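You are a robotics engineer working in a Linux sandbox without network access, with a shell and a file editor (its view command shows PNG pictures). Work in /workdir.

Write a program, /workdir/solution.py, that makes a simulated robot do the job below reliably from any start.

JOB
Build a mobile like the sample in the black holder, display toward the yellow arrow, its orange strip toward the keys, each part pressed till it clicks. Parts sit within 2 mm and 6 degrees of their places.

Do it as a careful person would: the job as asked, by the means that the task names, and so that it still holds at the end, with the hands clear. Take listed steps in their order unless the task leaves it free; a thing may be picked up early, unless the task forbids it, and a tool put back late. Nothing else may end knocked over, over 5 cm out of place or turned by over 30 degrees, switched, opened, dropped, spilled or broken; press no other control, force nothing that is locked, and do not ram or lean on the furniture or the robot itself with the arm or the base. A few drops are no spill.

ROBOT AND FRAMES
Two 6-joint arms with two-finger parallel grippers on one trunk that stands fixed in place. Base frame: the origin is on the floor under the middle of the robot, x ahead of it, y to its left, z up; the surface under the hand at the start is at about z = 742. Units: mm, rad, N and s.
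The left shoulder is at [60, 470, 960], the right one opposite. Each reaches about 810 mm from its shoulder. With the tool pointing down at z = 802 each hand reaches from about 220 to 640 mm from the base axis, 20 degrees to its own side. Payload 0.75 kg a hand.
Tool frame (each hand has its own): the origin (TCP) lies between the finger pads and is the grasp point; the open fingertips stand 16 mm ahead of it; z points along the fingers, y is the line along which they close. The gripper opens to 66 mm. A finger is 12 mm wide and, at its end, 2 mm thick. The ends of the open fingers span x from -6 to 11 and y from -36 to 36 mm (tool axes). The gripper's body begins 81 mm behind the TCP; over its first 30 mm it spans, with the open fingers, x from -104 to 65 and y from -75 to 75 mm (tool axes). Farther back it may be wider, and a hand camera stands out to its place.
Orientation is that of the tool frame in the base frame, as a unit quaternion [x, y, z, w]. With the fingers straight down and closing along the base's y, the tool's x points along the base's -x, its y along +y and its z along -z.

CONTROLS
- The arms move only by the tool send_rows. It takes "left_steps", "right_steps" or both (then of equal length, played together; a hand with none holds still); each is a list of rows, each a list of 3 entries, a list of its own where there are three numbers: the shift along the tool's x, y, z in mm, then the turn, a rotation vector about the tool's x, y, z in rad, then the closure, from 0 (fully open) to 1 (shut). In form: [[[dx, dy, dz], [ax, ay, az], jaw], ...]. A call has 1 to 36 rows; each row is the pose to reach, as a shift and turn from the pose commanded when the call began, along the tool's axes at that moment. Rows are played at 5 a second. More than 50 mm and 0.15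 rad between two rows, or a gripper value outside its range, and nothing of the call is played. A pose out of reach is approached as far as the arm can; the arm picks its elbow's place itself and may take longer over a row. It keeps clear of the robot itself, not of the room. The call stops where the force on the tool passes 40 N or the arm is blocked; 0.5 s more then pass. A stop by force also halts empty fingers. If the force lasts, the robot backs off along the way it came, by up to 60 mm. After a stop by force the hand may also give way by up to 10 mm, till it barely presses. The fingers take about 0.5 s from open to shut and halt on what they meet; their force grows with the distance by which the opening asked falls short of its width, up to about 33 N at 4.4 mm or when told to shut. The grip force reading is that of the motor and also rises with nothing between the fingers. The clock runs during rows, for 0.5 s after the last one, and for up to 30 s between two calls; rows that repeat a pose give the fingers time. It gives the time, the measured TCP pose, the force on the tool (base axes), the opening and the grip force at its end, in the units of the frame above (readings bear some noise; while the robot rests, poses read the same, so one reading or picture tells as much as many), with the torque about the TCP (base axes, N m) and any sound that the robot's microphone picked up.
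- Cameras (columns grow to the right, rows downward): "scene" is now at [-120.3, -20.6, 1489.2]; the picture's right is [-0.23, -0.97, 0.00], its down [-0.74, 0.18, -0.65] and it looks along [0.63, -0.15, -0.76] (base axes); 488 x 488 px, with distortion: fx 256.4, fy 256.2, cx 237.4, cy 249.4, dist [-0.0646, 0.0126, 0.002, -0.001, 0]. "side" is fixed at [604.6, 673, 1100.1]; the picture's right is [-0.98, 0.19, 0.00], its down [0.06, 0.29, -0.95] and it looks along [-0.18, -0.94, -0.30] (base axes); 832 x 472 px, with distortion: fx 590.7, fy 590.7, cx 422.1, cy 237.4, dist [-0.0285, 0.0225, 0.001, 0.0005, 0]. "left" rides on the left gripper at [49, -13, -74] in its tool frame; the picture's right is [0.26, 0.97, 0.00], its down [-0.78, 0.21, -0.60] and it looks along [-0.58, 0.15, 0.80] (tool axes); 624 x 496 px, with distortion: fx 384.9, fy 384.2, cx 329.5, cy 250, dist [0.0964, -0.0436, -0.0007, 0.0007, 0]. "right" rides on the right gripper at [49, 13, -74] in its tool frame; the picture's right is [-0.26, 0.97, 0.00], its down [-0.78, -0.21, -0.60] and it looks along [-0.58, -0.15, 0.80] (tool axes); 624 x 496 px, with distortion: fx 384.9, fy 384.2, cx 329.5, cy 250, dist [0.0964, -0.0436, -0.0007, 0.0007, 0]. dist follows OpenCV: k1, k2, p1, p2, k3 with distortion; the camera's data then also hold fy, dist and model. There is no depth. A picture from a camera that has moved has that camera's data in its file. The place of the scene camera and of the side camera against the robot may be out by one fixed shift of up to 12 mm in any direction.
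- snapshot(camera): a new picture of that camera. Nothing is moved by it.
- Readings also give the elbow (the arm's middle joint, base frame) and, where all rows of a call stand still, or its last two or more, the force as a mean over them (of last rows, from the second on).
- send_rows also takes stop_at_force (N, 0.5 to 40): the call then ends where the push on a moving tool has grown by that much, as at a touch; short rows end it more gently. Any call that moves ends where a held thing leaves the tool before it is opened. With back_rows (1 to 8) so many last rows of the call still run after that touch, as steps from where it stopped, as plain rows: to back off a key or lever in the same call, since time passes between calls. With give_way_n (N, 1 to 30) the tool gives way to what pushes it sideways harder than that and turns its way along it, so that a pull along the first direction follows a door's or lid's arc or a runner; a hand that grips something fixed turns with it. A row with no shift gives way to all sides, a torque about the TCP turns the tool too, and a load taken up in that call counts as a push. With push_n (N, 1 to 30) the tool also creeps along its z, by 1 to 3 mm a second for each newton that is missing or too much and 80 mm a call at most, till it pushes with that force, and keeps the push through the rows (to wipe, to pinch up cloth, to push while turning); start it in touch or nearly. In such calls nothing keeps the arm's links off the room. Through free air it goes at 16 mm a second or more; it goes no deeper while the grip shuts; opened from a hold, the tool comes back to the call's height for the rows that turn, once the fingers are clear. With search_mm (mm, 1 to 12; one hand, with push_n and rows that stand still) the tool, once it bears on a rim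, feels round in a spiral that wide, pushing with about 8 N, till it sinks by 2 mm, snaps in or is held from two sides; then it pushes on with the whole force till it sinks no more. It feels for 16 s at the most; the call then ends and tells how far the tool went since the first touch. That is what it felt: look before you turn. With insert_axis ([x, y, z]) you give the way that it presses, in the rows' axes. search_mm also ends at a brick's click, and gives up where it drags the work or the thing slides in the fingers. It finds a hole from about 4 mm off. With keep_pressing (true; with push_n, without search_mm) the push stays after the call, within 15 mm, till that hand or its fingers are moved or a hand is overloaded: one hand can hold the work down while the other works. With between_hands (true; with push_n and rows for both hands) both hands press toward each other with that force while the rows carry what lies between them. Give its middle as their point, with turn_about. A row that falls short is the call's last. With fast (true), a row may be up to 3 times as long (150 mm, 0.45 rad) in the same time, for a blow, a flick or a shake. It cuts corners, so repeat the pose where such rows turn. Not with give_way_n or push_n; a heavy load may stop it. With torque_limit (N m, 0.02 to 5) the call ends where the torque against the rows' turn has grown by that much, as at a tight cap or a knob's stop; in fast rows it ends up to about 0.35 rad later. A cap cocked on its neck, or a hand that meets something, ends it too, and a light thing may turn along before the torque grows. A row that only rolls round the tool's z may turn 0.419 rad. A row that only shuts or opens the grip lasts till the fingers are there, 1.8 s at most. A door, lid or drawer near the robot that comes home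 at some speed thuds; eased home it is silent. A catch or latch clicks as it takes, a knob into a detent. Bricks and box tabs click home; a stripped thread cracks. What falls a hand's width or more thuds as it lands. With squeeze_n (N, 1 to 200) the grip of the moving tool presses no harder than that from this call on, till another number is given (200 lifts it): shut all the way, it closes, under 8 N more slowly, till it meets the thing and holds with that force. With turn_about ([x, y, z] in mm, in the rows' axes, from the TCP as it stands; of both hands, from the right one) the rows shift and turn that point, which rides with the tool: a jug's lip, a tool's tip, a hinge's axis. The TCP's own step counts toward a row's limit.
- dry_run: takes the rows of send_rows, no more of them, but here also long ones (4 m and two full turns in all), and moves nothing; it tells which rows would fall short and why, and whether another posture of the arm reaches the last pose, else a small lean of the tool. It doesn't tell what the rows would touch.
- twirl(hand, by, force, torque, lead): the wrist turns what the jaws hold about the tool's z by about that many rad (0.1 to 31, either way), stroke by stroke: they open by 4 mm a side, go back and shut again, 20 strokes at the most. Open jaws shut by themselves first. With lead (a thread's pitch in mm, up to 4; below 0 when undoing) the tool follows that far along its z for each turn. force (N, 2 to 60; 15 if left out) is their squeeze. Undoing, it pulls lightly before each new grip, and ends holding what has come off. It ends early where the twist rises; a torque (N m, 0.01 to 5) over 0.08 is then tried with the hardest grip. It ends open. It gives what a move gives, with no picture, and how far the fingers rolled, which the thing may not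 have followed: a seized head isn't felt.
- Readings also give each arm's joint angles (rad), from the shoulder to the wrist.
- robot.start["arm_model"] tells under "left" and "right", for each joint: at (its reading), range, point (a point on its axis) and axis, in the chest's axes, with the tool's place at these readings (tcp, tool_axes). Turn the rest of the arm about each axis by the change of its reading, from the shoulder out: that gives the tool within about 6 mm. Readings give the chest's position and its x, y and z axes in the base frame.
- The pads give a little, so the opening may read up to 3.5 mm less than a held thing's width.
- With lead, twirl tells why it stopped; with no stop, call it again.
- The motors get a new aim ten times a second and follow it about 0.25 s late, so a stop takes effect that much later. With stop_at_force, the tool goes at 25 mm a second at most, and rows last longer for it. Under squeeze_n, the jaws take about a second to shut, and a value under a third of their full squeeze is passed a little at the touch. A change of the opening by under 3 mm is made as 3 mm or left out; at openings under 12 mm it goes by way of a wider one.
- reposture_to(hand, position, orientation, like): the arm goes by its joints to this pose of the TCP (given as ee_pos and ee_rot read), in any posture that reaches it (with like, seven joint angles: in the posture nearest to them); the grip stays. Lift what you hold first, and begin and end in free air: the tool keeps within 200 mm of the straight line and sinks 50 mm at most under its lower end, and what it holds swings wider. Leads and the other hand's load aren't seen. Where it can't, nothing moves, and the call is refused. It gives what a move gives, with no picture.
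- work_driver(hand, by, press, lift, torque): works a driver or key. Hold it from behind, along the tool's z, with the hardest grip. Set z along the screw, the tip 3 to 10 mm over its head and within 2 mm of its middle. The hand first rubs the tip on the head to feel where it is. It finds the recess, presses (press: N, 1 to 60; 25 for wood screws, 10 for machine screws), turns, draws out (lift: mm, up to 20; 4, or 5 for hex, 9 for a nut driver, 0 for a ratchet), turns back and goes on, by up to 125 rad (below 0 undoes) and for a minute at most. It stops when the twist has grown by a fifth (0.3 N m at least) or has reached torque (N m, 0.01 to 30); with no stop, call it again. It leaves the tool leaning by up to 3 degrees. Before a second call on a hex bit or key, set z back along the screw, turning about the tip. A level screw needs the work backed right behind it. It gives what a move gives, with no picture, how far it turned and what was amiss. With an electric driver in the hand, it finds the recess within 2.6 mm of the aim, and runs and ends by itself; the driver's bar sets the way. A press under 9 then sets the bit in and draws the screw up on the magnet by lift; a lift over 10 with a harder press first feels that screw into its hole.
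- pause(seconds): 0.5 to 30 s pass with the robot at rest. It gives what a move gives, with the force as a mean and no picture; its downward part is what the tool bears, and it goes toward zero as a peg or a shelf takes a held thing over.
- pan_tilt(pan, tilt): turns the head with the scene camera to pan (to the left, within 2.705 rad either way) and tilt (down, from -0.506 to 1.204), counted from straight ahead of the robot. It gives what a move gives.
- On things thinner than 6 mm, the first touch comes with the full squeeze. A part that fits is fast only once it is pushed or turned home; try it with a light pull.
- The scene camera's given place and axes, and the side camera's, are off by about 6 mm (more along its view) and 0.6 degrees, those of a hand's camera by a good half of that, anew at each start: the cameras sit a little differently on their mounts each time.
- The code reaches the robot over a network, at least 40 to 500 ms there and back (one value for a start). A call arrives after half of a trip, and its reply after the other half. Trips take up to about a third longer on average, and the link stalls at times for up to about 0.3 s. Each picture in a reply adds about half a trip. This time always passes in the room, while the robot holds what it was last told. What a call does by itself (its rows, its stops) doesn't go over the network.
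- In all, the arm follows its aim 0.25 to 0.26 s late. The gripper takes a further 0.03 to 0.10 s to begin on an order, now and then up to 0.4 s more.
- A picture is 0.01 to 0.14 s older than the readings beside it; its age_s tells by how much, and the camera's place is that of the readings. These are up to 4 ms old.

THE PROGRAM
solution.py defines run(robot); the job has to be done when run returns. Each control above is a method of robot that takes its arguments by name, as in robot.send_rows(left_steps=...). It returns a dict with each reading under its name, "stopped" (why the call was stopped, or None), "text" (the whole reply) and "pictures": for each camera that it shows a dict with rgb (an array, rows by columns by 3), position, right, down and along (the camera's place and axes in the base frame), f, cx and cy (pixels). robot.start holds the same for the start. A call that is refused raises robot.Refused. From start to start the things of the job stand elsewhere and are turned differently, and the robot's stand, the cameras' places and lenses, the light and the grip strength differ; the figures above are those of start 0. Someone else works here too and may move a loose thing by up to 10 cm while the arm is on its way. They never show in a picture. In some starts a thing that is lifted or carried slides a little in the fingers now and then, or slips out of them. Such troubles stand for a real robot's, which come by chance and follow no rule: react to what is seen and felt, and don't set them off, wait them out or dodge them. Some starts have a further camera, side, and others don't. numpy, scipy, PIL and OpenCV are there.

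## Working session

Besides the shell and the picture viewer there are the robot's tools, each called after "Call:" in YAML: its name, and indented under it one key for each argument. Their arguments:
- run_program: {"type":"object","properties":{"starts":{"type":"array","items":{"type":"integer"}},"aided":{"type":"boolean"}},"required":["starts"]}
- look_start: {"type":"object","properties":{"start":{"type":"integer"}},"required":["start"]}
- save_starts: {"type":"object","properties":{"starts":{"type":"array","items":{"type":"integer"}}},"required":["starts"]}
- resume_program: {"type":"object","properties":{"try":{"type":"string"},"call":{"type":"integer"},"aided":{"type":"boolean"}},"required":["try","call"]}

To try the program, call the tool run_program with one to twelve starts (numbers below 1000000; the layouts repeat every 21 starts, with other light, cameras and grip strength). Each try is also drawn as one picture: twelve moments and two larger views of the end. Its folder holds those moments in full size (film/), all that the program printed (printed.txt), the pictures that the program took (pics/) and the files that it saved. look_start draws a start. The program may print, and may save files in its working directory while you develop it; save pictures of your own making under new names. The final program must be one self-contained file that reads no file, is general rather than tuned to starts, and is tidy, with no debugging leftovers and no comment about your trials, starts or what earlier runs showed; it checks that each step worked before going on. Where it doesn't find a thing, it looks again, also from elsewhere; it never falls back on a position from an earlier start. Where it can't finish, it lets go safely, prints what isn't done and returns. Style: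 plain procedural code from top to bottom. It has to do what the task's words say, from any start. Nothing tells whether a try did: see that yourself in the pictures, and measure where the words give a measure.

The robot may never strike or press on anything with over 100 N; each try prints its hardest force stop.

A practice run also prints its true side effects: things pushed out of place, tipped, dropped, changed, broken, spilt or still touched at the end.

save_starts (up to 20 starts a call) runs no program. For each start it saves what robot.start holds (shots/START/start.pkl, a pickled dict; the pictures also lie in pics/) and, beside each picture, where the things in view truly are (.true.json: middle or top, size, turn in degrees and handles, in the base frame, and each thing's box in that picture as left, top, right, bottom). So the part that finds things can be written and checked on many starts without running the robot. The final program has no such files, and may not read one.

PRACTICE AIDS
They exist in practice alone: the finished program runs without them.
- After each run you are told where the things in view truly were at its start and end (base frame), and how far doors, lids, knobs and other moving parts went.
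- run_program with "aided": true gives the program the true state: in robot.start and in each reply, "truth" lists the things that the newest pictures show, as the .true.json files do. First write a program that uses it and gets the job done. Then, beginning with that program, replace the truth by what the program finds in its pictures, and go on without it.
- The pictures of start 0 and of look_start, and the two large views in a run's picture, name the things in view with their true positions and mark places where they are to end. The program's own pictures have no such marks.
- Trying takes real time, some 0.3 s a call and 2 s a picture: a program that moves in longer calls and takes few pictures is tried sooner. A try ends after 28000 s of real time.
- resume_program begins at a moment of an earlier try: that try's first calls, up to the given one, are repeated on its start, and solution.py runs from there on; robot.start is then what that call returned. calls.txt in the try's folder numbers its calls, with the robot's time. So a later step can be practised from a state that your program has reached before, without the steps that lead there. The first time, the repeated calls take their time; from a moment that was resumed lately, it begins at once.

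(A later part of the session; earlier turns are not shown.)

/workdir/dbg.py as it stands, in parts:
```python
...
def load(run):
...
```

```bash
cd /workdir; cat src/f_survey.py
```

```text
# ---------------------------------------------------------------- finding the parts

LOOSE_PLAY = (10, 10, 20, 0.1, 0.1, 0.1)
CLOSE_PLAY = (2, 2, 1, 0.01, 0.01, 0.03)
CLEAR_RAY = np.array([0, -0.27, 0.963])


def new_part(name):
    """A part's state: where it lies (None if unknown or held), and the last picture that showed it there."""
    return Record(name=name, kind="cap" if name in KEY_PLACES else name, place=None, seen=None, seated=False,
                  presses=0, setbacks=0, effort=0)


def model_for(job, view, part):
    """A large part's edges and the view as it serves for them. What sits on the body hides most of its own."""
    if part.kind == "body" and job.parts["display"].seated:
        return np.vstack([EDGES["body"][EDGES["body"][:, 1] > 55], SEATED_SCREEN]), without_glare(view)
    return EDGES[part.kind], without_glare(view) if part.kind == "display" else view


def look(job, arm):
    reply = job.robot.snapshot(camera=arm.hand)
    listen(job, reply)
    return new_view(arm, reply["pictures"][arm.hand])


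def sightings_of(job, arm):
    return [one for one in job.sightings if one.arm is arm and one.place]


def sight_fingers(job, view):
    """Tie the camera to the open fingertips."""
    arm = view.arm
    fit = fit_edges(view, finger_edges(arm), np.linalg.inv(true_mount(arm)), (4, 4, 4, 0.01, 0.01, 0.01),
                    (7, 3, 1, 1), masked=False)
    if fit.share > 0.8:
        job.sightings.append(new_sighting(view, fit, "fingers", None))
        calibrate(job)


def sight_load(job, view):
    """Measure how the held part sits in the fingers, and take it out of the picture."""
    arm, load = view.arm, view.arm.load
    if load.part.kind == "cap":
        tool = true_tool(arm, view.joints)
        match = seek_cap(view, tool @ load.pose, load.part.name)
        pose, load.sure = np.linalg.inv(tool) @ match.pose, convinces(view, match, 0.75)
        job.robot.note("load", (load.part.name, match.score, step_between(load.pose, pose)))  # dev
    else:
        edges, plain = model_for(job, view, load.part)
        fit = fit_edges(plain, edges, np.linalg.inv(true_mount(arm)) @ load.pose,
                        (2, 2, 2, 0.05, 0.05, 0.05), (4, 3, 2, 1, 1))
        pose, load.sure = fit and true_mount(arm) @ fit.pose, fit and fit.share > LEAST_SHARE[load.part.kind] - 0.1
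        job.robot.note("load", (load.part.name, fit and fit.share, fit and step_between(load.pose, pose)))  # dev
    if load.sure:
        load.pose = pose
    mask_out(view, part_points(load.part, load.pose, -0.2, 1.2))


def on_bench(job, point):
    """Whether a point lies where loose parts can be."""
    if not job.holder.place:
        return True
    x, y, _ = moved(np.linalg.inv(pose_of(job.holder.place)), point)
    return abs(x) < MAT_SIDE + 110 and MAT_FRONT - 20 < y < 345 and point[0] > 150


def floor_at(job, pose):
    """The height above the mat of what lies under this pose: the mat itself or the bare table beside it."""
    beside = job.holder.place and abs(step_between(pose_of(job.holder.place), pose)[0]) > MAT_SIDE
    return -MAT_THICKNESS if beside else 0.0


def blocked(job, view, point):
    """Whether the sample's stand or the robot's deck lies between the camera and the point."""
    return gap(np.linspace(point, true_camera(view)[:3, 3], 30), furniture(job)[:3]) < 3


def cap_in_sight(view, part, pose):
    pose = np.linalg.inv(true_camera(view)) @ pose
    return np.linalg.norm(pose[:3, 3]) < 350 and in_sight(view, part_points(part, pose, 1)).all()


def cap_evidence(view, pose, seat, match):
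    """A matched cap as equations for the pose, in the camera's frame, of the thing that has it at this seat."""
    points = np.array([(x, y, CAP_SIZE[2]) for x in (-4, 4) for y in (-3, 3)] * 2)
    normals = np.repeat(np.eye(2), 4, axis=0)
    pixels, slopes = pixel_slopes(view, pose, points + seat, normals)
    target = project(view, moved(np.linalg.inv(true_camera(view)) @ match.pose, points))
    return np.c_[slopes, ((target - pixels) * normals).sum(1)]


def joint_fit(pose, evidence):
    return Record(pose=pose, evidence=np.linalg.qr(np.vstack(evidence), mode="r")[:6])


def find_phone(job, view):
    """A fit of the body in the holder, by its own marks and those of the parts seated on it, or None."""
    body, camera = pose_of(job.parts["body"].place), true_camera(view)
    plain = in_sight(without_glare(view), moved(np.linalg.inv(camera) @ body, SEATED_SCREEN[:, :3]))
    edges = np.vstack([EDGES["body"], SEATED_SCREEN[plain & job.parts["display"].seated]])
    points = moved(body, edges[:, :3])
    rays = (camera[:3, 3] - points) / (camera[2, 3] - points[:, 2:])
    boxes = obstacles(job, job.holder)
    edges = edges[np.all([gaps(points + rise * rays, boxes) > 0.7 for rise in (1, 3, 5, 7, 9)], axis=0)]
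    pose, evidence = np.linalg.inv(camera) @ body, []
    fit = fit_edges(view, edges, pose, CLOSE_PLAY, (2, 1, 1)) if len(edges) else None
    job.robot.note("phone", fit and (fit.share, fit.used.sum()))  # dev
    if fit and fit.share > 0.8:
        pose, evidence = fit.pose, [fit.evidence]
    for key, seat in KEY_PLACES.items():
        guess = camera @ pose @ frame(seat)
        if job.parts[key].seated and cap_in_sight(view, job.parts[key], guess):
            match = fit_cap(view, guess, key)
            job.robot.note("seated", (key, match.score, step_between(guess, match.pose)))  # dev
            if match.score > 0.88:
                evidence.append(cap_evidence(view, pose, seat, match))
                job.parts[key].seen = view
    return joint_fit(pose, evidence) if evidence else None


def may_be_keypad(job, pose):
    """The body's empty keypad and orange strip can pass for a display that is turned round."""
    body = job.parts["body"]
    if not body.place:
        return True
    offset = step_between(pose_of(body.place), pose)
    return np.hypot(*offset[:2]) < 20 and abs(offset[5]) > 2.7


def search_part(job, view, part, centre, size):
    """Search a square of the mat for one of the large parts."""
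    camera, (edges, view) = true_camera(view), model_for(job, view, part)
    lost = part.name in job.lost_at
    heights = (-20, 0, 20) if len(sightings_of(job, view.arm)) < 3 else (-10, 0, 10, 22) if lost else (0,)
    guesses = [search_edges(view, edges, centre + Z * height, size) for height in heights]
    fits = [fit_edges(view, edges, np.linalg.inv(camera) @ guess, LOOSE_PLAY, (8, 4, 2, 1, 1)) for guess in guesses]
    least = LEAST_SHARE[part.kind]
    fits = [fit for fit in fits if fit and fit.share > least and fit.seen > least * (0.65 if part.place else 0.88)]
    fits = [fit for fit in fits for pose in [camera @ fit.pose]
            if pose[2, 2] > (0.85 if lost else 0.97) and on_bench(job, pose[:3, 3]) and not blocked(job, view, pose[:3, 3])
            and not (part.kind == "display" and may_be_keypad(job, pose))]
    return max(fits, key=lambda fit: fit.seen, default=None)


def find_large(job, view, part):
    """A fit of the holder or of the loose body, display or cover in this picture, or None."""
    camera, (edges, plain) = true_camera(view), model_for(job, view, part)
    if not part.place:
        ray = camera[:3, :3] @ CLEAR_RAY
        level = job.mat_z + REST_HEIGHT * (part.kind == "display")
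        return search_part(job, view, part, camera[:3, 3] + ray * (level - camera[2, 3]) / ray[2], 500)
    guess = np.linalg.inv(camera) @ pose_of(part.place)
    if in_sight(plain, moved(guess, edges[:, :3])).mean() < 0.45:
        return None
    fit = fit_edges(plain, edges, guess, CLOSE_PLAY, (3, 2, 1, 1))
    job.robot.note("large", (part.name, fit and fit.share))  # dev
    if fit and fit.share > LEAST_SHARE[part.kind]:
        return fit
    return search_part(job, view, part, part.place.numbers[:3], 260)


def mat_spots(job, view, but=()):
    """Poses on the mat where the picture shows something like a keycap, apart from all known parts but these."""
    known = [part_points(part, pose_of(part.place)) for part in job.parts.values() if part.place and part.name not in but]
    taken = furniture(job)
    if job.holder.place:
        known += [moved(pose_of(job.holder.place), lattice((-450, MAT_FRONT - 60, 0), (450, MAT_FRONT, 0), (2, 2, 1)))]
        taken += part_boxes(job.holder)
    return [raised(spot, floor_at(job, spot)) for spot in cap_spots(view, job.mat_z, known) for point in [spot[:3, 3]]
            if distance(spot, true_camera(view)) < 350 and on_bench(job, point) and not blocked(job, view, point)
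            and gap(point + 4 * Z, taken) > 0]


def holder_spots(job, view):
    """Poses on the holder and the phone where something has come to lie since the overview, if this is its like."""
    before, spots = job.overview, []
    if before and before.arm is view.arm and abs(before.joints - view.joints).max() < 0.03:
        body = pose_of(job.parts["body"].place)
        floors = obstacles(job) + [box(body, (-25, -59, 0), (25, 7, 9.2))]
        for patch in changes(before, view, body @ frame(Z * 12), (105, 185)):
            ray = along_rays(view, patch[:3, 3], job.mat_z + np.arange(45, 3.2, -0.25)[:, None])
            middle = ray[np.argmax(np.r_[gaps(ray[:-1], floors) < 3.3, True])]
            spots.append(frame(middle - 3.3 * Z, Z * yaw_of(patch)))
    return spots


def find_caps(job, view, caps):
    """Fits of those of these keycaps that can be read in this picture, by key."""
    camera, matches = true_camera(view), {}
    for part in caps:
        if part.place and cap_in_sight(view, part, pose_of(part.place)):
            match = seek_cap(view, pose_of(part.place), part.name)
            job.robot.note("known", (part.name, match.score, step_between(pose_of(part.place), match.pose), distance(camera, match.pose)))  # dev
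            if convinces(view, match, 0.85):
                matches[part.name] = match
    open_keys = [part.name for part in caps if part.name not in matches]
    for spot in mat_spots(job, view, open_keys) + holder_spots(job, view) if open_keys else []:
        match = read_cap(view, spot[:3, 3])
        if match.key in open_keys and convinces(view, match, 0.89):
            matches[match.key] = match
    poses = {key: np.linalg.inv(camera) @ match.pose for key, match in matches.items()}
    return {key: joint_fit(pose, [cap_evidence(view, pose, 0, matches[key])]) for key, pose in poses.items()}


def place_seen(job, view, fit, part):
    """A new place for a part that this fit shows: on the mat, on the display's rest, or wherever it has fallen."""
    pose = true_camera(view) @ fit.pose
    height = pose[2, 3] - job.mat_z
    if part.name in job.lost_at and (height > 2.5 or pose[2, 2] < 0.999):
        return new_place(job, pose, None)
    on_rest = part.kind == "display" and (not job.rest or height > REST_HEIGHT / 2)
    return new_place(job, pose, REST_HEIGHT if on_rest else floor_at(job, pose))


def observe(job, arm):
    """Take a picture and enter what it shows into the map; a part that lies elsewhere now gets a new place."""
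    view, body = look(job, arm), job.parts["body"]
    if arm.load:
        sight_load(job, view)
    elif arm.width > OPEN - 1 and sum(one.arm is arm and not one.place for one in job.sightings) < 2:
        sight_fingers(job, view)
    loose = [part for part in job.parts.values() if not part.seated and (part.place or not arm.load)]
    found = [(part, find_large(job, view, part)) for part in loose if part.kind != "cap"]
    if body.seated:
        found += [(body, find_phone(job, view))]
    elif not body.place or body.place.height == 0:
        found += [(job.holder, find_large(job, view, job.holder))]
    if len(sightings_of(job, arm)) >= 2:
        caps = find_caps(job, view, [part for part in loose if part.kind == "cap"])
        found += [(job.parts[key], fit) for key, fit in caps.items()]
    entries = [(part, fit, new_sighting(view, fit, part.kind, part.place or place_seen(job, view, fit, part)))
               for part, fit in found if fit]
    job.sightings += [sighting for _, _, sighting in entries]
    calibrate(job, 5 if len(sightings_of(job, arm)) < 25 else 2)
    strays = [entry for entry in entries if entry[2].misfit > 9 and not entry[0].seated]
    for part, fit, sighting in strays:
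        sighting.place = place_seen(job, view, fit, part)
    if strays:
        calibrate(job)
    for part, _, sighting in entries:
        if sighting.misfit > 9:
            job.sightings = [one for one in job.sightings if one is not sighting]
        else:
            part.place, part.seen = sighting.place, view
            job.rest = part.place if part.place.height == REST_HEIGHT else job.rest
    job.robot.note("observe", ([(part.name, round(sighting.misfit, 1)) for part, _, sighting in entries], [e[0].name for e in strays], arm.errors, job.mat_z, {p.name: p.place.numbers for p in job.parts.values() if p.place}))  # dev
    return view


def view_joints(job, arm, point, reach, novelty=0.0):
    """Joint readings for a steep look at the point from reach mm, or None.

    With novelty, wrist postures that the calibration has not seen yet are preferred.
    """
    known = np.array([one.joints for one in sightings_of(job, arm)] + [np.full(6, 9.0)])
    boxes, choices = furniture(job), []
    for heading in np.radians(np.arange(0, 360, 15)):
        for lean in np.radians((-10, 5, 18, 32)):
            tool = tool_pose(point, heading, lean, moved(true_mount(arm), CLEAR_RAY * reach))
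            joints = joints_for(arm, tool)
            points = hand_points(tool, OPEN)
            if within_range(joints) and joints[2] > 0.45 and min(gap(points, boxes), points[:, 2].min() - job.mat_z) > 40:
                fresh = np.linalg.norm((known - joints) * (1, 1, 1, 2, 2, 0.7), axis=1).min()
                cost = 3 * (lean - 0.3) ** 2 + 0.1 * abs(joints - arm.joints).max() - novelty * min(fresh, 1.5)
                choices.append((cost, joints))
    return min(choices, key=lambda choice: choice[0])[1] if choices else None


def look_at(job, arm, point, reach, novelty=0.0):
    joints = view_joints(job, arm, point, reach, novelty)
    if joints is None:
        return None
    go_to(job, arm, joints)
    return observe(job, arm)


def nearest_arm(job, point):
    return min(job.arms.values(), key=lambda arm: np.linalg.norm(np.subtract(SHOULDER[arm.hand], point)))


def working_arm(job):
    return min(job.arms.values(), key=lambda arm: abs(tool_now(arm)[1, 3]))


def find_holder(job):
    for x, y in ((450, 0), (450, -70), (430, 70), (520, 0), (370, 0), (450, -150), (430, 150)):
        for arm in job.arms.values():
            look_at(job, arm, (x, y, job.mat_z), 340, 0.5)
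            if job.holder.place:
                return
    raise Trouble("the holder was not found")


def calibrate_arm(job, arm):
    """Look at the holder and its surroundings in varied postures."""
    for reach in (320, 300, 260, 230, 200, 280, 250, 300):
        look_at(job, arm, job.holder.place.numbers[:3], reach, 1.0)
        if len({one.joints.tobytes() for one in sightings_of(job, arm)}) >= 5:
            return
    raise Trouble(f"the {arm.hand} camera did not see enough to calibrate its arm")


def survey(job, about):
    """Look over the mat, nearest to the given point first and three times at most, and yield each view."""
    grid = moved(pose_of(job.holder.place),
                 [(x, y, 0) for x in np.arange(-460, 461, 40) for y in np.arange(-180, 301, 40)])
    grid = grid[(grid[:, 0] > 200) & (gaps(grid, furniture(job)) > 10)]
    looks = np.zeros(len(grid))
    while looks.min() < 3:
        crossing = np.array([nearest_arm(job, point) is not working_arm(job) for point in grid])
        index = np.argmin(np.linalg.norm(grid - about, axis=1) + 150 * crossing + 1000 * looks)
        outward = (grid[index] - about) / max(np.linalg.norm(grid[index] - about), 100) * 50
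        view = look_at(job, nearest_arm(job, grid[index]), grid[index] + outward, 290, 0.5)
        covered = np.arange(len(grid)) == index
        if view:
            camera = true_camera(view)
            covered |= np.all([in_sight(view, moved(np.linalg.inv(camera), grid + offset))
                               for offset in (25 * X, -25 * X, 25 * Y, -25 * Y)]
                              + [np.linalg.norm(grid - camera[:3, 3], axis=1) < 335], axis=0)
            yield view
        looks += covered


def find_parts(job):
    for _ in survey(job, job.holder.place.numbers[:3]):
        if all(part.place for part in job.parts.values()):
            return


def worth_trying(job, spots):
    """The spots without those at which the fingers have failed time and again to get hold of anything."""
    return [spot for spot in spots if sum(distance(spot, blank) < 8 for blank in job.blanks) < 3]


def search_near(job, part, about):
    """Look closely at a pose on the mat. Gives the pose, turned like that one, of a keycap there that can't be read."""
    view = look_at(job, nearest_arm(job, about[:3, 3]), about[:3, 3], 180)
    spots = [spot for spot in mat_spots(job, view) if distance(spot, about) < 45] if view and not part.place else []
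    spots += [spot @ frame(turn=Z * np.pi) for spot in spots]
    return min(worth_trying(job, spots), key=lambda spot: distance(spot, about) - spot[:3, 0] @ about[:3, 0], default=None)


def search_holder(job, part, about):
    """Repeat the overview of the holder. Gives the pose of what has come to lie there."""
    if not job.overview:
        return None
    go_to(job, job.overview.arm, job.overview.joints)
    return next(iter(worth_trying(job, holder_spots(job, observe(job, job.overview.arm)))), None)


def search_mat(job, part, about):
    """Look over the mat till the part is found. Gives the pose of a keycap that can't be read, if one turns up first."""
    for view in survey(job, about[:3, 3]):
        for spot in mat_spots(job, view) if part.kind == "cap" else []:
            stray = None if part.place else search_near(job, part, spot)
            if stray is not None:
                return stray
        if part.place:
            break
    return None
```

```bash
cd /workdir; cat src/g_assemble.py
```

```text
# ---------------------------------------------------------------- choosing grips

GRIP_SPOTS = {"body": [(0, y, 1.8) for y in (0, -18, 18, -34, 34)], "display": [(0, 0, 0.6)], "cap": [(0, 0, 3.2)],
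              "cover": [(0, y, 0.8) for y in (13.8, -10, 34, -30)]}
PRESS_SPOT = {"display": (0, 0, 4), "cap": (0, 0, 6.6), "cover": (0, 13.8, 5)}
DETOUR = 0.5
ROLL = np.radians(80)
MOST_PRESSES, PATIENCE = 3, 40
HEADINGS = np.arange(4) * np.pi / 2
LEANS = np.radians((-48, -44, -38, -32, -26, -20, -14, -8, -3, 3, 8, 14, 20, 26, 32, 37, 41))
SKEWS = (0, -0.2, 0.2, -0.42, 0.42)
TIGHT_SPOTS = [(np.linspace(-0.55, 0.55, 23), (0, 0, 0), 11)] + [(SKEWS, (x, 0, z), 7) for z in (0, 1.7) for x in (0, -4, 4)]


def lowest_corner(lean):
    return TIP - X * np.sign(lean) * 5.85


def tip_pose(point, heading, lean):
    """Tool pose with the fingertips' lowest corner at the point's height, their bearing part right over it."""
    inward = 5.85 * max(0.0, 1 - abs(lean) / 0.61)
    held = lowest_corner(lean) + X * np.sign(lean) * inward
    return tool_pose(np.add(point, Z * inward * np.sin(abs(lean))), heading, lean, held)


def grips(part, skews=(0.0,), shift=(0, 0, 0), spare=12):
    """Ways to hold a part: the tool's pose in the part's frame, the opening, and how much less sure the hold is.

    A skewed grip turns the part square as it shuts. The shift counts along the fingertips' edge, across it and up.
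    After setbacks with the part, chance has a say in the cost, so that other grips get tried.
    """
    width, length, _ = SIZES[part.kind]
    spots, chance = GRIP_SPOTS[part.kind], np.random.default_rng(part.setbacks)
    return [Record(tool=tip_pose(moved(frame(spot, Z * heading), shift), heading + skew, lean), heading=heading,
                   skew=skew, lean=lean, across=across, opening=min(OPEN, across + spare),
                   cost=2 * (lean - 0.1) ** 2 + 3 * abs(skew) + 0.012 * abs(spot[1] - spots[0][1])
                   + 0.3 * np.linalg.norm(shift) + 0.1 * (12 - spare) + chance.uniform(0, 0.5 * (part.setbacks % 8)))
            for heading, side in zip(HEADINGS, (length, width) * 2) for skew in skews
            for across in [side / np.cos(skew) + 11.7 * np.tan(abs(skew))] if across < OPEN - 3.5
            for spot in spots for lean in LEANS]


def work_cost(job, arm, tool, opening, tall, low=None):
    """How awkward it is to work in this pose and above it; infinite where the arm or the fingers don't get there."""
    joints = joints_for(arm, tool)
    if not within_range(joints):
        return np.inf
    above, points = joints_for(arm, hovering(tool)), hand_points(tool, opening)
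    headroom, room = gap(points, tall), gap(points, low) if low else np.inf
    if not within_range(above) or headroom < 2.5 or room < 1 or points[:, 2].min() < job.mat_z + 0.3:
        return np.inf
    elbow = min(joints[2], above[2])
    return (4 * max(0, 0.95 - elbow) ** 2 + 15 * max(0, 0.45 - elbow) + max(0, 0.7 - joints[4]) ** 2
            + 1 / room + (6 / headroom) ** 2)


def ranked(options):
    return sorted((option for option in options if option[0] < np.inf), key=lambda option: option[0])


def opens_freely(tool, width, boxes):
    """Whether fingers that hold something this wide have room to let go of it."""
    return gap(hand_points(tool, width + 7), boxes) > 0.4


def seat_grips(job, part):
    """Cost, arm and grip of each way to hold the part in its seat, the best first; one that has to drop it is worse."""
    seat, tall, low = raised(seat_of(job, part), PROUD[part.kind]), furniture(job), obstacles(job, part)
    ways = ranked((grip.cost + work_cost(job, arm, seat @ grip.tool, grip.opening, tall) + DETOUR * cramped, arm, grip)
                  for grip in grips(part) if -0.5 < grip.lean < 0.67
                  for cramped in [not opens_freely(seat @ grip.tool, grip.across - 1, low)] for arm in job.arms.values())
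    if not ways:
        raise Trouble(f"no grip reaches the seat of the {part.name}")
    return ways


def rolling_grips(job, part):
    """Cost, arm and grip of each way to hold a keycap with the fingers pointing far toward its y."""
    return [(grip.cost, arm, grip) for grip in grips(part) if grip.tool[1, 2] > 0.65 for arm in job.arms.values()]


def taking(job, part, ways):
    """Those of these ways to hold the part that can take it from where it lies, with that cost added, the best first.

    Fingers that would brush a neighbour as they shut are a last resort.
    """
    pose, tall, low = pose_of(part.place), furniture(job), obstacles(job, part)
    ways = ranked((cost + work_cost(job, arm, pose @ grip.tool, grip.opening, tall, low), arm, grip)
                  for cost, arm, grip in ways)
    return ranked((cost + 3 * any(gap(hand_points(pose @ grip.tool, grip.opening - shut), low) < 0 for shut in (6, 12)),
                   arm, grip) for cost, arm, grip in ways)


def on_mat(job, points):
    """Whether these points lie well within the mat and ahead of the robot's deck."""
    x, y, _ = moved(np.linalg.inv(pose_of(job.holder.place)), points).T
    return abs(x).max() < 255 and y.min() > MAT_FRONT + 4 and points[:, 0].min() > 230


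def free_spots(job, part, ends):
    """Cost and pose of free spots on the mat, first those where one of these ways to hold the part can take it."""
    tall, low, holder = furniture(job), obstacles(job, part), pose_of(job.holder.place)
    ends = {(arm.hand, grip.heading, grip.cost // 0.3): (cost, arm, grip) for cost, arm, grip in ends[::-1]}.values()
    spots = []
    for x, y, yaw in np.random.default_rng(0).uniform((-220, -150, 0), (220, 130, 2 * np.pi), (8000, 3)):
        pose = holder @ frame((x, y, 0), Z * yaw)
        points = part_points(part, pose)
        room = gap(points, low + tall)
        if room > 10 and on_mat(job, points):
            onward = min(cost + work_cost(job, arm, pose @ grip.tool, grip.opening, tall, low) for cost, arm, grip in ends)
            spots.append((min(onward, 9) + 3 / room + np.hypot(x, y) / 1000, pose))
        if len(spots) == 300:
            break
    return ranked(spots)


def pick_grips(job, part):
    """Cost, arm and grip of each way to pick the part up, the best first; in a tight spot, of less sure ways."""
    ways = []
    for choice in [(SKEWS,), *TIGHT_SPOTS]:
        more = [(grip.cost, arm, grip) for grip in grips(part, *choice) for arm in job.arms.values()]
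        ways = ranked(ways + taking(job, part, more))
        if ways and ways[0][0] < 3:
            break
    if not ways:
        raise Trouble(f"no grip reaches the {part.name}")
    return ways


def plan_move(job, part):
    """Arm and grip to pick the part up with, and whether they also serve at its seat."""
    tall, low = furniture(job), obstacles(job, part)
    starts, ends = pick_grips(job, part), seat_grips(job, part)
    plans = [(*way, True) for way in taking(job, part, ends)]
    if not plans or plans[0][0] > starts[0][0] + ends[0][0] + DETOUR:
        spots = free_spots(job, part, ends)[:60]
        plans += [(cost + onward + work_cost(job, arm, spot @ grip.tool, grip.opening, tall, low) + DETOUR, arm, grip, False)
                  for cost, arm, grip in starts[:50] for onward, spot in spots]
    return ranked(plans + [(99, *starts[0][1:], False)])[0][1:]


# ---------------------------------------------------------------- handling

def hover(job, arm, tool):
    """Go above this tool pose and look."""
    go_to(job, arm, joints_for(arm, hovering(tool)))
    return observe(job, arm)


def look_closely(job, arm, part, tool):
    """Go above the part for a tool pose given in its frame. Tells whether it still lies where it was thought to."""
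    expected = pose_of(part.place)
    above = hover(job, arm, expected @ tool)
    others = (look_at(job, arm, expected[:3, 3], reach, 0.5) for reach in (170, 230))
    if part.seen is not above and not any(view and part.seen is view for view in others):
        part.place, job.lost_at[part.name] = None, raised(expected, job.mat_z - expected[2, 3])
        return False
    change = step_between(expected, pose_of(part.place))
    if np.linalg.norm(change[:3]) > 8 or np.linalg.norm(change[3:]) > 0.2:
        return False
    if part.seen is not above:
        go_to(job, arm, joints_for(arm, hovering(pose_of(part.place) @ tool)))
    return True


def unsettle(job, part):
    """A part that was touched may have shifted, so its next sighting starts afresh."""
    play = (0.7, 0.7, 0.15, 0.007) if part.seated else (100, 100, part.place.play[2], 1)
    part.place = new_place(job, pose_of(part.place), part.place.height, play)


def pick_up(job, part, arm, grip):
    """From above the part, grip it and lift it."""
    pose = pose_of(part.place)
    tool = pose @ grip.tool
    if gap(hand_points(tool, grip.opening), obstacles(job, part)) < 0.3:
        raise Trouble(f"something is in the fingers' way at the {part.name}")
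    arm.jaw = 1 - grip.opening / OPEN
    move_to(job, arm, raised(tool, 9), rest=2)
    miss = lower(job, arm, tool, TIP, 1.0)
    unsettle(job, part)
    if miss[2] < -1.3 or np.hypot(*miss[:2]) > 2.5:
        raise Trouble(f"the fingers did not get down to the {part.name}")
    held = np.linalg.inv(tool_now(arm)) @ pose @ frame(turn=Z * grip.skew)
    held[1, 3] = 0.0
    set_opening(job, arm, 0)
    job.robot.note("grip", (part.name, miss, miss_of(arm, tool, TIP), arm.width, grip.opening))  # dev
    if arm.width < EMPTY:
        raise Trouble(f"the fingers missed the {part.name}")
    arm.load, part.place = Record(part=part, pose=held, sure=False), None
    withdraw(job, arm)


def let_go(job, arm, height, height_play):
    """Open the fingers a little over the part, which then lies at this height above the mat, and rise."""
    load, opening = arm.load, min(OPEN, arm.width + 7)
    pose = tool_now(arm) @ load.pose
    set_opening(job, arm, opening)
    if arm.width < opening - 2:
        set_opening(job, arm, 0)
        raise Trouble(f"the fingers had no room to let go of the {load.part.name}")
    arm.load, load.part.place = None, new_place(job, pose, height, (100, 100, height_play, 1))
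    withdraw(job, arm)


def touch_down(job, arm, tool, point, tolerance):
    """Lower a point of the tool till it bears lightly about where this pose has it."""
    lower(job, arm, raised(tool, -1), point, tolerance)
    push(job, arm, point, (4,))


def put_aside(job, arm, onward=seat_grips):
    """Lay the held part on a free spot of the mat, where the onward grips can take it."""
    for _ in range(3):
        tall, low, held = furniture(job), obstacles(job), np.linalg.inv(arm.load.pose)
        spots = ranked((cost + work_cost(job, arm, raised(spot, 4) @ held, min(OPEN, arm.width + 14), tall, low), spot)
                       for cost, spot in free_spots(job, arm.load.part, onward(job, arm.load.part)))
        if not spots:
            raise Trouble(f"there is no free spot for the {arm.load.part.name}")
        pose = spots[0][1]
        hover(job, arm, pose @ held)
        if gap(part_points(arm.load.part, pose), obstacles(job)) > 8:
            break
    tool, middle = pose @ np.linalg.inv(arm.load.pose), arm.load.pose[:3, 3]
    move_to(job, arm, raised(tool, 7))
    lower(job, arm, raised(tool, -0.5), middle, 3.0)
    let_go(job, arm, 0.0, 0.15)


def set_in(job, arm):
    """Lay the held part into its seat. Tells whether it got there; if not it is still held."""
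    load, part, clicks = arm.load, arm.load.part, job.clicks
    hover(job, arm, seat_of(job, part) @ np.linalg.inv(load.pose))
    if not load.sure:
        return False
    pose = raised(seat_of(job, part), PROUD[part.kind])
    tool, middle, boxes = pose @ np.linalg.inv(load.pose), load.pose[:3, 3], obstacles(job)
    fall = next((height for height in np.arange(0, 8, 0.25) if opens_freely(raised(tool, height), arm.width, boxes)), 8)
    move_to(job, arm, raised(tool, fall + 8))
    if fall:
        miss = lower(job, arm, raised(tool, fall), middle, 0.6)
    else:
        for _ in range(3):
            touch_down(job, arm, tool, middle, 0.8)
            slide(job, arm, tool, middle, 0.3)
            miss = miss_of(arm, tool, middle)
            if miss[2] > -2.6:
                break
    job.robot.note("set_in", (part.name, fall, miss, step_between(pose, tool_now(arm) @ load.pose)))  # dev
    if part.kind != "body":
        unsettle(job, job.parts["body"])
    if job.clicks == clicks and (np.hypot(*miss[:2]) > 1.2 or miss[2] < -2.6 or (fall and miss[2] > 0.9)):
        withdraw(job, arm)
        return False
    let_go(job, arm, pose[2, 3] - job.mat_z, 0.3)
    part.presses = 0
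    return True


def review(job, part):
    """Take an overview of the holder, and check that work on this part has left the phone lying in it."""
    body = job.parts["body"]
    for reach, novelty in ((270, 0), (220, 1), (250, 1)):
        job.overview = look_at(job, working_arm(job), body.place.numbers[:3], reach, novelty)
        if job.overview and body.seen is job.overview:
            return
    body.seated, body.presses, job.overview = False, 0, None
    raise Trouble(f"the body has left its place during work on the {part.name}")


def move_part(job, part):
    """Take a loose part to its seat, or to a spot where it can be gripped better."""
    if part.kind != "body" and part.setbacks:
        review(job, part)
    arm, grip, direct = plan_move(job, part)
    job.robot.note("plan", (part.name, arm.hand, direct, grip.heading, grip.cost, step_of(grip.tool), pose_of(part.place)))  # dev
    if not look_closely(job, arm, part, grip.tool):
        return
    pick_up(job, part, arm, grip)
    if not direct:
        put_aside(job, arm)
    elif not any(set_in(job, arm) for _ in range(4)):
        raise Trouble(f"the {part.name} did not go into its seat")


def roll_over(job, part, pose):
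    """Tip a keycap that does not show its legend onto its next face, or take it to where that can be done."""
    part.place, job.lost_at[part.name] = new_place(job, pose, None), raised(pose, job.mat_z - pose[2, 3])
    try:
        rolls = [way for way in taking(job, part, rolling_grips(job, part)) if way[0] < 5]
        _, arm, grip = (rolls or pick_grips(job, part))[0]
        job.robot.note("plan", (part.name + " roll" * bool(rolls) + " stray", arm.hand, False, grip.heading, grip.cost, step_of(grip.tool), pose))  # dev
        go_to(job, arm, joints_for(arm, hovering(pose @ grip.tool)))
        pick_up(job, part, arm, grip)
        if rolls:
            arm.load.pose = arm.load.pose @ frame(Z * 3.2, X * ROLL) @ frame(Z * -6)
        put_aside(job, arm, rolling_grips)
        job.lost_at[part.name] = pose_of(part.place)
    except Trouble:
        job.blanks.append(pose)
        raise
    finally:
        part.place = None


def seek_part(job, part):
    """Look for a part that has no place. A keycap may have fallen onto the holder, or onto its side or face."""
    about = job.lost_at.get(part.name, pose_of(job.holder.place))
    for search in (search_near, search_holder, search_mat) if part.kind == "cap" else (search_mat,):
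        stray = search(job, part, about)
        if part.place:
            return
        if stray is not None:
            roll_over(job, part, stray)
            return
    part.effort += PATIENCE
    raise Trouble(f"the {part.name} is nowhere to be seen")


def in_seat(job, part):
    """Whether the part lies near enough to its seat to be eased in and pressed."""
    if not part.place:
        return False
    offset = step_between(seat_of(job, part), pose_of(part.place))
    return np.hypot(*offset[:2]) < 4 and abs(offset[2]) < 4 and abs(offset[5]) < 0.25


def press(job, part):
    """Press a part that lies in its seat till it clicks, with the corner of the shut fingertips."""
    seat, tall = seat_of(job, part), furniture(job)
    options = ranked((work_cost(job, arm, seat @ tool, OPEN, tall) + 2 * (lean - 0.1) ** 2
                      + 0.5 * abs(joints_for(arm, seat @ tool) - arm.joints).max(), arm, tool, lowest_corner(lean))
                     for arm in job.arms.values() for heading in HEADINGS for lean in LEANS if 0.1 < abs(lean) < 0.67
                     for tool in [tool_pose(PRESS_SPOT[part.kind], heading, lean, lowest_corner(lean))])
    _, arm, tool, corner = options[0]
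    if not look_closely(job, arm, part, tool) or not in_seat(job, part):
        return
    pose, seat, clicks = pose_of(part.place), seat_of(job, part), job.clicks
    job.robot.note("lies", (part.name, part.presses, step_between(seat, pose)))  # dev
    part.presses += 1
    arm.jaw = 1.0
    move_to(job, arm, raised(pose @ tool, 7), rest=3)
    touch_down(job, arm, pose @ tool, corner, 0.6)
    job.robot.note("touch", (part.name, miss_of(arm, pose @ tool, corner)))  # dev
    if np.hypot(*step_between(seat, pose)[:2]) > 0.6:
        slide(job, arm, seat @ np.linalg.inv(pose) @ tool_now(arm), corner, 0.35)
    else:
        slide(job, arm, seat @ tool, corner, 1.0)
    for forces in ((10, 16), (20, 24), (28, 32)):
        push(job, arm, corner, forces)
        job.robot.note("push", (part.name, forces, miss_of(arm, seat @ tool, corner), job.clicks - clicks))  # dev
        if job.clicks > clicks:
            break
    unsettle(job, part)
    unsettle(job, job.parts["body"])
    withdraw(job, arm)


def check_body(job, body):
    """The body has no catch: it is home when it lies flat between the holder's brackets."""
    _, arm, grip = min(seat_grips(job, body), key=lambda way: distance(tool_now(way[1]), seat_of(job, body)))
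    if look_closely(job, arm, body, grip.tool):
        offset = step_between(seat_of(job, body), pose_of(body.place))
        job.robot.note("lies", (body.name, 0, offset))  # dev
        body.seated = np.hypot(*offset[:2]) < 1.5 and abs(offset[2]) < 1 and abs(offset[5]) < 0.025
        body.presses = MOST_PRESSES


# ---------------------------------------------------------------- the job

# In this order all keycaps but the last two have two opposite sides free for the fingers.
STAGES = (["body"], ["display"], "call end 4 6 * # 1 3 7 9 5 0 2 8".split(), ["cover"])


def recover(job):
    """Get each hand empty and clear of the work, as it may not be after a step that went wrong."""
    for arm in job.arms.values():
        points = hand_points(tool_now(arm), arm.width)
        if min(points[:, 2].min() - job.mat_z, gap(points, obstacles(job) + furniture(job)[:1])) < 12:
            if not arm.load and arm.width > EMPTY:
                set_opening(job, arm, arm.width + 4)
            withdraw(job, arm)
        if arm.load:
            put_aside(job, arm)


def next_step(job, part):
    if not part.place:
        seek_part(job, part)
    elif not in_seat(job, part) or part.presses >= MOST_PRESSES:
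        move_part(job, part)
    elif part.kind == "body":
        check_body(job, part)
    else:
        press(job, part)


def attempt(job, part, step):
    """Take a step with the part, from empty hands. Tells whether something clicked."""
    clicks = job.clicks
    job.robot.tag = part.name  # dev
    try:
        recover(job)
        step(job, part)
    except Trouble as trouble:
        print(f"{part.name}: {trouble}")
        part.setbacks, part.effort = part.setbacks + 1, part.effort + 3
    return job.clicks > clicks


def caught_parts(job):
    return [part for part in job.parts.values() if part.seated and part.kind != "body"]


def mend(job):
    """A pop that no click has made up for means that a part has come loose: press those near it again."""
    suspects = [part for part in caught_parts(job) if part.kind != "display" or not job.parts["cover"].seated]
    for part in sorted(suspects, key=lambda part: distance(pose_of(part.place), job.popped_at))[:6]:
        if job.clicks - job.pops < len(caught_parts(job)):
            part.seated = False
            attempt(job, part, press)
            part.seated = in_seat(job, part)
    job.pops = job.clicks - len(caught_parts(job))


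def next_part(job):
    """The part to work on: the first of the first stage that isn't complete. One that gives trouble has to wait."""
    for stage in STAGES:
        parts = [job.parts[name] for name in stage if not job.parts[name].seated]
        if parts:
            return min(parts, key=lambda part: part.effort // PATIENCE)
    return None


def run(robot):
    job = Record(robot=robot, arms={hand: new_arm(robot.start, hand) for hand in SHOULDER}, places=[], sightings=[],
                 mat_z=MAT_Z, holder=new_part("holder"), parts={name: new_part(name) for name in SEATS}, rest=None,
                 overview=None, lost_at={}, blanks=[], clicks=0, pops=0, popped_at=np.eye(4))
    job = robot.resumed(job)  # dev
    try:
        for arm in job.arms.values():
            anchor(job, arm)
        if not job.holder.place:  # dev-block
            find_holder(job)
            for arm in job.arms.values():
                calibrate_arm(job, arm)
            find_parts(job)
        while part := next_part(job):
            if part.effort > 3 * PATIENCE:
                raise Trouble(f"the {part.name} could not be fitted")
            part.effort or robot.checkpoint(job, part.name)  # dev
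            part.effort += 1
            if attempt(job, part, next_step) and in_seat(job, part):
                part.seated = True
            if part.seated:
                mend(job)
                attempt(job, part, review)
    except Trouble as trouble:
        print(f"Stopped: {trouble}. Not fitted:", ", ".join(part.name for part in job.parts.values() if not part.seated))
    try:
        recover(job)
        for arm in job.arms.values():
            park(job, arm)
    except Trouble as trouble:
        print(f"The hands are not clear: {trouble}")
```

```bash
cd /workdir; ls shots | head -30; ls shots/0 shots/0/pics; cat shots/0/pics/*side*.true.json | head -c 3000; cat harness.py scen.py
```

```text
0
1
10
11
12
13
14
15
16
17
18
19
2
20
3
4
5
6
7
8
9
shots/0:
pics
start.pkl

shots/0/pics:
000_left.json
000_left.png
000_left.true.json
000_right.json
000_right.png
000_right.true.json
000_scene.json
000_scene.png
000_scene.true.json
000_side.json
000_side.png
000_side.true.json
{"time_s": 0.0, "things": [{"name": "keypad phone body", "centre": [438.0, 146.0, 749.0], "size": [58.0, 132.0, 14.0], "yaw": -51.0, "tilt": 0, "foot_top_z": [742.0, 756.0], "box": [421, 365, 533, 441]}, {"name": "small display", "centre": [618.0, 91.0, 755.0], "size": [46.0, 40.0, 4.0], "yaw": -74.0, "tilt": 0, "foot_top_z": [753.0, 757.0], "box": [285, 368, 332, 399]}, {"name": "call keycap", "centre": [353.0, 1.0, 745.0], "size": [15.0, 11.0, 7.0], "yaw": 52.0, "tilt": 0, "foot_top_z": [742.0, 749.0], "box": [505, 327, 517, 338]}, {"name": "end keycap", "centre": [517.0, -417.0, 745.0], "size": [15.0, 11.0, 7.0], "yaw": 163.0, "tilt": 0, "foot_top_z": [742.0, 749.0], "box": [355, 242, 364, 248]}, {"name": "one keycap", "centre": [426.0, -372.0, 745.0], "size": [15.0, 11.0, 7.0], "yaw":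 -48.0, "tilt": 0, "foot_top_z": [742.0, 749.0], "box": [405, 246, 414, 253]}, {"name": "two keycap", "centre": [627.0, -231.0, 745.0], "size": [15.0, 11.0, 7.0], "yaw": -168.0, "tilt": 0, "foot_top_z": [742.0, 749.0], "box": [296, 280, 307, 289]}, {"name": "three keycap", "centre": [344.0, -256.0, 745.0], "size": [15.0, 11.0, 7.0], "yaw": 147.0, "tilt": 0, "foot_top_z": [742.0, 749.0], "box": [462, 264, 472, 270]}, {"name": "four keycap", "centre": [569.0, -333.0, 745.0], "size": [15.0, 11.0, 7.0], "yaw": 0.0, "tilt": 0, "foot_top_z": [742.0, 749.0], "box": [331, 258, 339, 265]}, {"name": "five keycap", "centre": [332.0, -296.0, 745.0], "size": [15.0, 11.0, 7.0], "yaw": -147.0, "tilt": 0, "foot_top_z": [742.0, 749.0], "box": [463, 256, 472, 263]}, {"name": "six keycap", "centre": [602.0, -158.0, 745.0], "size": [15.0, 11.0, 7.0], "yaw": 93.0, "tilt": 0, "foot_top_z": [742.0, 749.0], "box": [314, 297, 322, 305]}, {"name": "seven keycap", "centre": [482.0, -167.0, 745.0], "size": [15.0, 11.0, 7.0], "yaw": -166.0, "tilt": 0, "foot_top_z": [742.0, 749.0], "box": [391, 289, 401, 297]}, {"name": "eight keycap", "centre": [314.0, 50.0, 745.0], "size": [15.0, 11.0, 7.0], "yaw": -2.0, "tilt": 0, "foot_top_z": [742.0, 749.0], "box": [546, 342, 560, 352]}, {"name": "nine keycap", "centre": [420.0, -198.0, 745.0], "size": [15.0, 11.0, 7.0], "yaw": 152.0, "tilt": 0, "foot_top_z": [742.0, 749.0], "box": [426, 279, 436, 286]}, {"name": "star keycap", "centre": [570.0, -156.0, 745.0], "size": [15.0, 11.0, 7.0], "yaw": 108.0, "tilt": 0, "foot_top_z": [742.0, 749.0], "box": [335, 295, 345, 304]}, {"name": "zero keycap", "centre": [539.0, 98.0, 745.0], "size": [15.0, 11.0, 7.0], "yaw": 138.0, "tilt": 0, "foot_top_z": [742.0, 749.0], "box": [373, 379, 388, 392]}, {"name": "hash keycap", "centre":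 [297.0, -202.0, 745.0], "size": [15.0, 11.0, 7.0], "yaw": -150.0, "tilt": 0, "foot_top_z": [742.0, 749.0], "box": [497, 273, 508, 280]}]}# dev only: logs every call of the program
import pickle, time, numpy as np
class Spy:
    def __init__(s,robot,ck=None,inject=0): s.inject=inject; s.load=None; s.due=None; s.rng=np.random.default_rng(int(abs(robot.start['left_ee_pos'][0]*1000+robot.start['right_ee_pos'][2]*77))); s.drops={}; s._r=robot; s.start=robot.start; s.Refused=robot.Refused; s.log=[('start',{},robot.start,'')]; s.tag=''; s.t0=time.time(); s.ck=ck; s.n=0
    def __getattr__(s,n):
        f=getattr(s._r,n)
        def call(**k):
            fake=s.fault(k) if n=='send_rows' and s.inject else None
            r=f(**k); s.n+=1
            if fake:
                r=dict(r); r['stopped']='dropped on purpose (practice)'; print('  [drop]',fake,'call',s.n)
            s.log.append((n,k,r,s.tag)); return r
        return call
    def fault(s,k):
        # practice only: open the jaws in mid-carry, to exercise the recovery from slips
        job=s.__dict__.get('job')
        if not job: return None
        key=next(iter(k)); arm=job.arms[key[:-6]]
        if not arm.load or arm.jaw<1: return None
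        name=arm.load.part.name
        if arm.load is not s.load:
            s.load=arm.load; p=s.inject*(1 if arm.load.part.kind=='cap' else 0.6)*(0.25**s.drops.get(name,0))
            s.due=int(s.rng.choice([1,2,2,3,3,3,4,4,5,6,7])) if s.rng.random()<p else None
        if s.due is None: return None
        s.due-=1
        if s.due>=0: return None
        s.due=None; rows=k[key]; i=int(s.rng.integers(len(rows))); jaw=max(0.0,1-(arm.width+5)/66)
        j=min(i+1,len(rows)-1)
        k[key]=rows[:i]+[[*rows[i][:2],jaw],[*rows[j][:2],jaw],[*rows[j][:2],jaw]]+[[*rows[j][:2],1.0]]*4
        s.drops[name]=s.drops.get(name,0)+1
        return name
    def note(s,n,x): s.log.append((n,{'n':s.n},pickle.loads(pickle.dumps(x)),s.tag))
    def resumed(s,job):
        if not s.ck: return job
        job=pickle.load(open('/workdir/runs/'+s.ck,'rb')); job.robot=s; s.n=job.n
        import sol; sol.take_reading(job,{**s.start,'text':''}) if 'left_ee_pos' in s.start else None
        return job
    def checkpoint(s,job,name):
        if 'hook' in s.__dict__ and name!='last' and name not in s.__dict__.setdefault('hooked',set()): s.hooked.add(name); s.job=job; s.hook(job,name)
        name={'*':'star','#':'hash'}.get(name,name); parts=[job.holder,*job.parts.values()]; seen=[p.seen for p in parts]
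        for p in parts: p.seen=None
        job.robot=None; job.n=s.n; pickle.dump(job,open(f'ck_{name}.pkl','wb')); job.robot=s
        for p,v in zip(parts,seen): p.seen=v
        s.note('checkpoint',name); s.job=job
    def save(s):
        if 'job' in s.__dict__: s.checkpoint(s.job,'last')
        pickle.dump(s.log,open('log.pkl','wb')); print('calls',s.n,'real %.0fs cpu %.0fs'%(time.time()-s.t0,time.process_time()))
# dev only: practice situations made on purpose
import sol, numpy as np
from sol import *
def lay(job,part,pose):
    """carry the part to the pose, then make the program believe it is still where it was"""
    old=part.place; spy=job.robot; inj,spy.inject=spy.inject,0; seated=part.seated; part.seated=False
    try:
        tall,low=furniture(job),obstacles(job,part)
        ways=ranked((c+work_cost(job,a,raised(pose,3)@g.tool,g.opening,tall,low),a,g) for c,a,g in pick_grips(job,part))
        if not ways: print('  [scenario] no way'); return
        _,arm,grip=ways[0]
        if not look_closely(job,arm,part,grip.tool): print('  [scenario] not there'); return
        old=part.place
        pick_up(job,part,arm,grip)
        tool=pose@np.linalg.inv(arm.load.pose); go_to(job,arm,joints_for(arm,hovering(tool)))
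        move_to(job,arm,raised(tool,7)); lower(job,arm,raised(tool,-0.5),arm.load.pose[:3,3],3.0); let_go(job,arm,0.0,0.15)
        part.place=old; print('  [scenario] moved',part.name,'call',spy.n)
    except Trouble as t: print('  [scenario]',t)
    finally: spy.inject=inj; part.seated=seated
def install(spy,which):
    print('  [scenario]',which)
    if which=='twist':
        push=sol.push
        def twisted(job,arm,point,forces):
            if forces==(10,16) and job.robot.tag in KEY_PLACES:
                sign=spy.rng.choice([-1,1]); push(job,arm,point,(6,))
                for _ in range(3): play(job,arm,[inverse(arm.hand,arm.command)+fine_step(arm,point,np.array([0,0,0,0.09*sign]))],rest=1)
            push(job,arm,point,forces)
        sol.push=twisted
    def hook(job,name):
        H=pose_of(job.holder.place)
        if which=='phone' and name in('4','7'):
            body=job.parts['body']; held=[p for p in job.parts.values() if p.seated and p is not body]
            body.seated=False; spots=free_spots(job,body,seat_grips(job,body)); body.seated=True
            lay(job,body,spots[int(spy.rng.integers(8))][1])
            attempt(job,job.parts[name],review)
        if which=='offmat' and name in('6','1','9'):
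            part=job.parts[name]
            if part.place: lay(job,part,H@frame((spy.rng.uniform(405,470),spy.rng.uniform(-150,-20),-2),Z*spy.rng.uniform(0,6.28)))
    spy.hook=hook
```

```bash
cd /workdir; cat > t73.py <<'E'
import json,glob,numpy as np
for s in range(21):
    th={}
    for f in glob.glob(f'shots/{s}/pics/*.true.json'):
        for t in json.load(open(f))['things']:
            th[(t['name'],tuple(t.get('centre',t.get('top',[0]))))]=t
    if s==0: print(sorted({k[0] for k in th}))
    h=[t for t in th.values() if 'holder' in t['name']]
    oth=[t for t in th.values() if 'keycap' not in t['name'] and t['name'] not in('keypad phone body','small display')]
    print(s,[(t['name'],t.get('centre',t.get('top')),t['size'],t.get('yaw')) for t in oth])
E
python t73.py | cut -c1-700
```

```text
['call keycap', 'eight keycap', 'end keycap', 'five keycap', 'four keycap', 'hash keycap', 'keypad phone body', 'nine keycap', 'one keycap', 'seven keycap', 'six keycap', 'small display', 'star keycap', 'three keycap', 'two keycap', 'zero keycap']
0 []
1 []
2 []
3 []
4 []
5 []
6 []
7 []
8 []
9 []
10 []
11 [('red front cover', [420.0, 210.0, 745.0], [58.0, 132.0, 5.0], -114.0)]
12 []
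13 []
14 []
15 [('red front cover', [246.0, 204.0, 745.0], [58.0, 132.0, 5.0], -59.0)]
16 [('red front cover', [266.0, 253.0, 745.0], [58.0, 132.0, 5.0], -66.0)]
17 []
18 []
19 []
20 []
```

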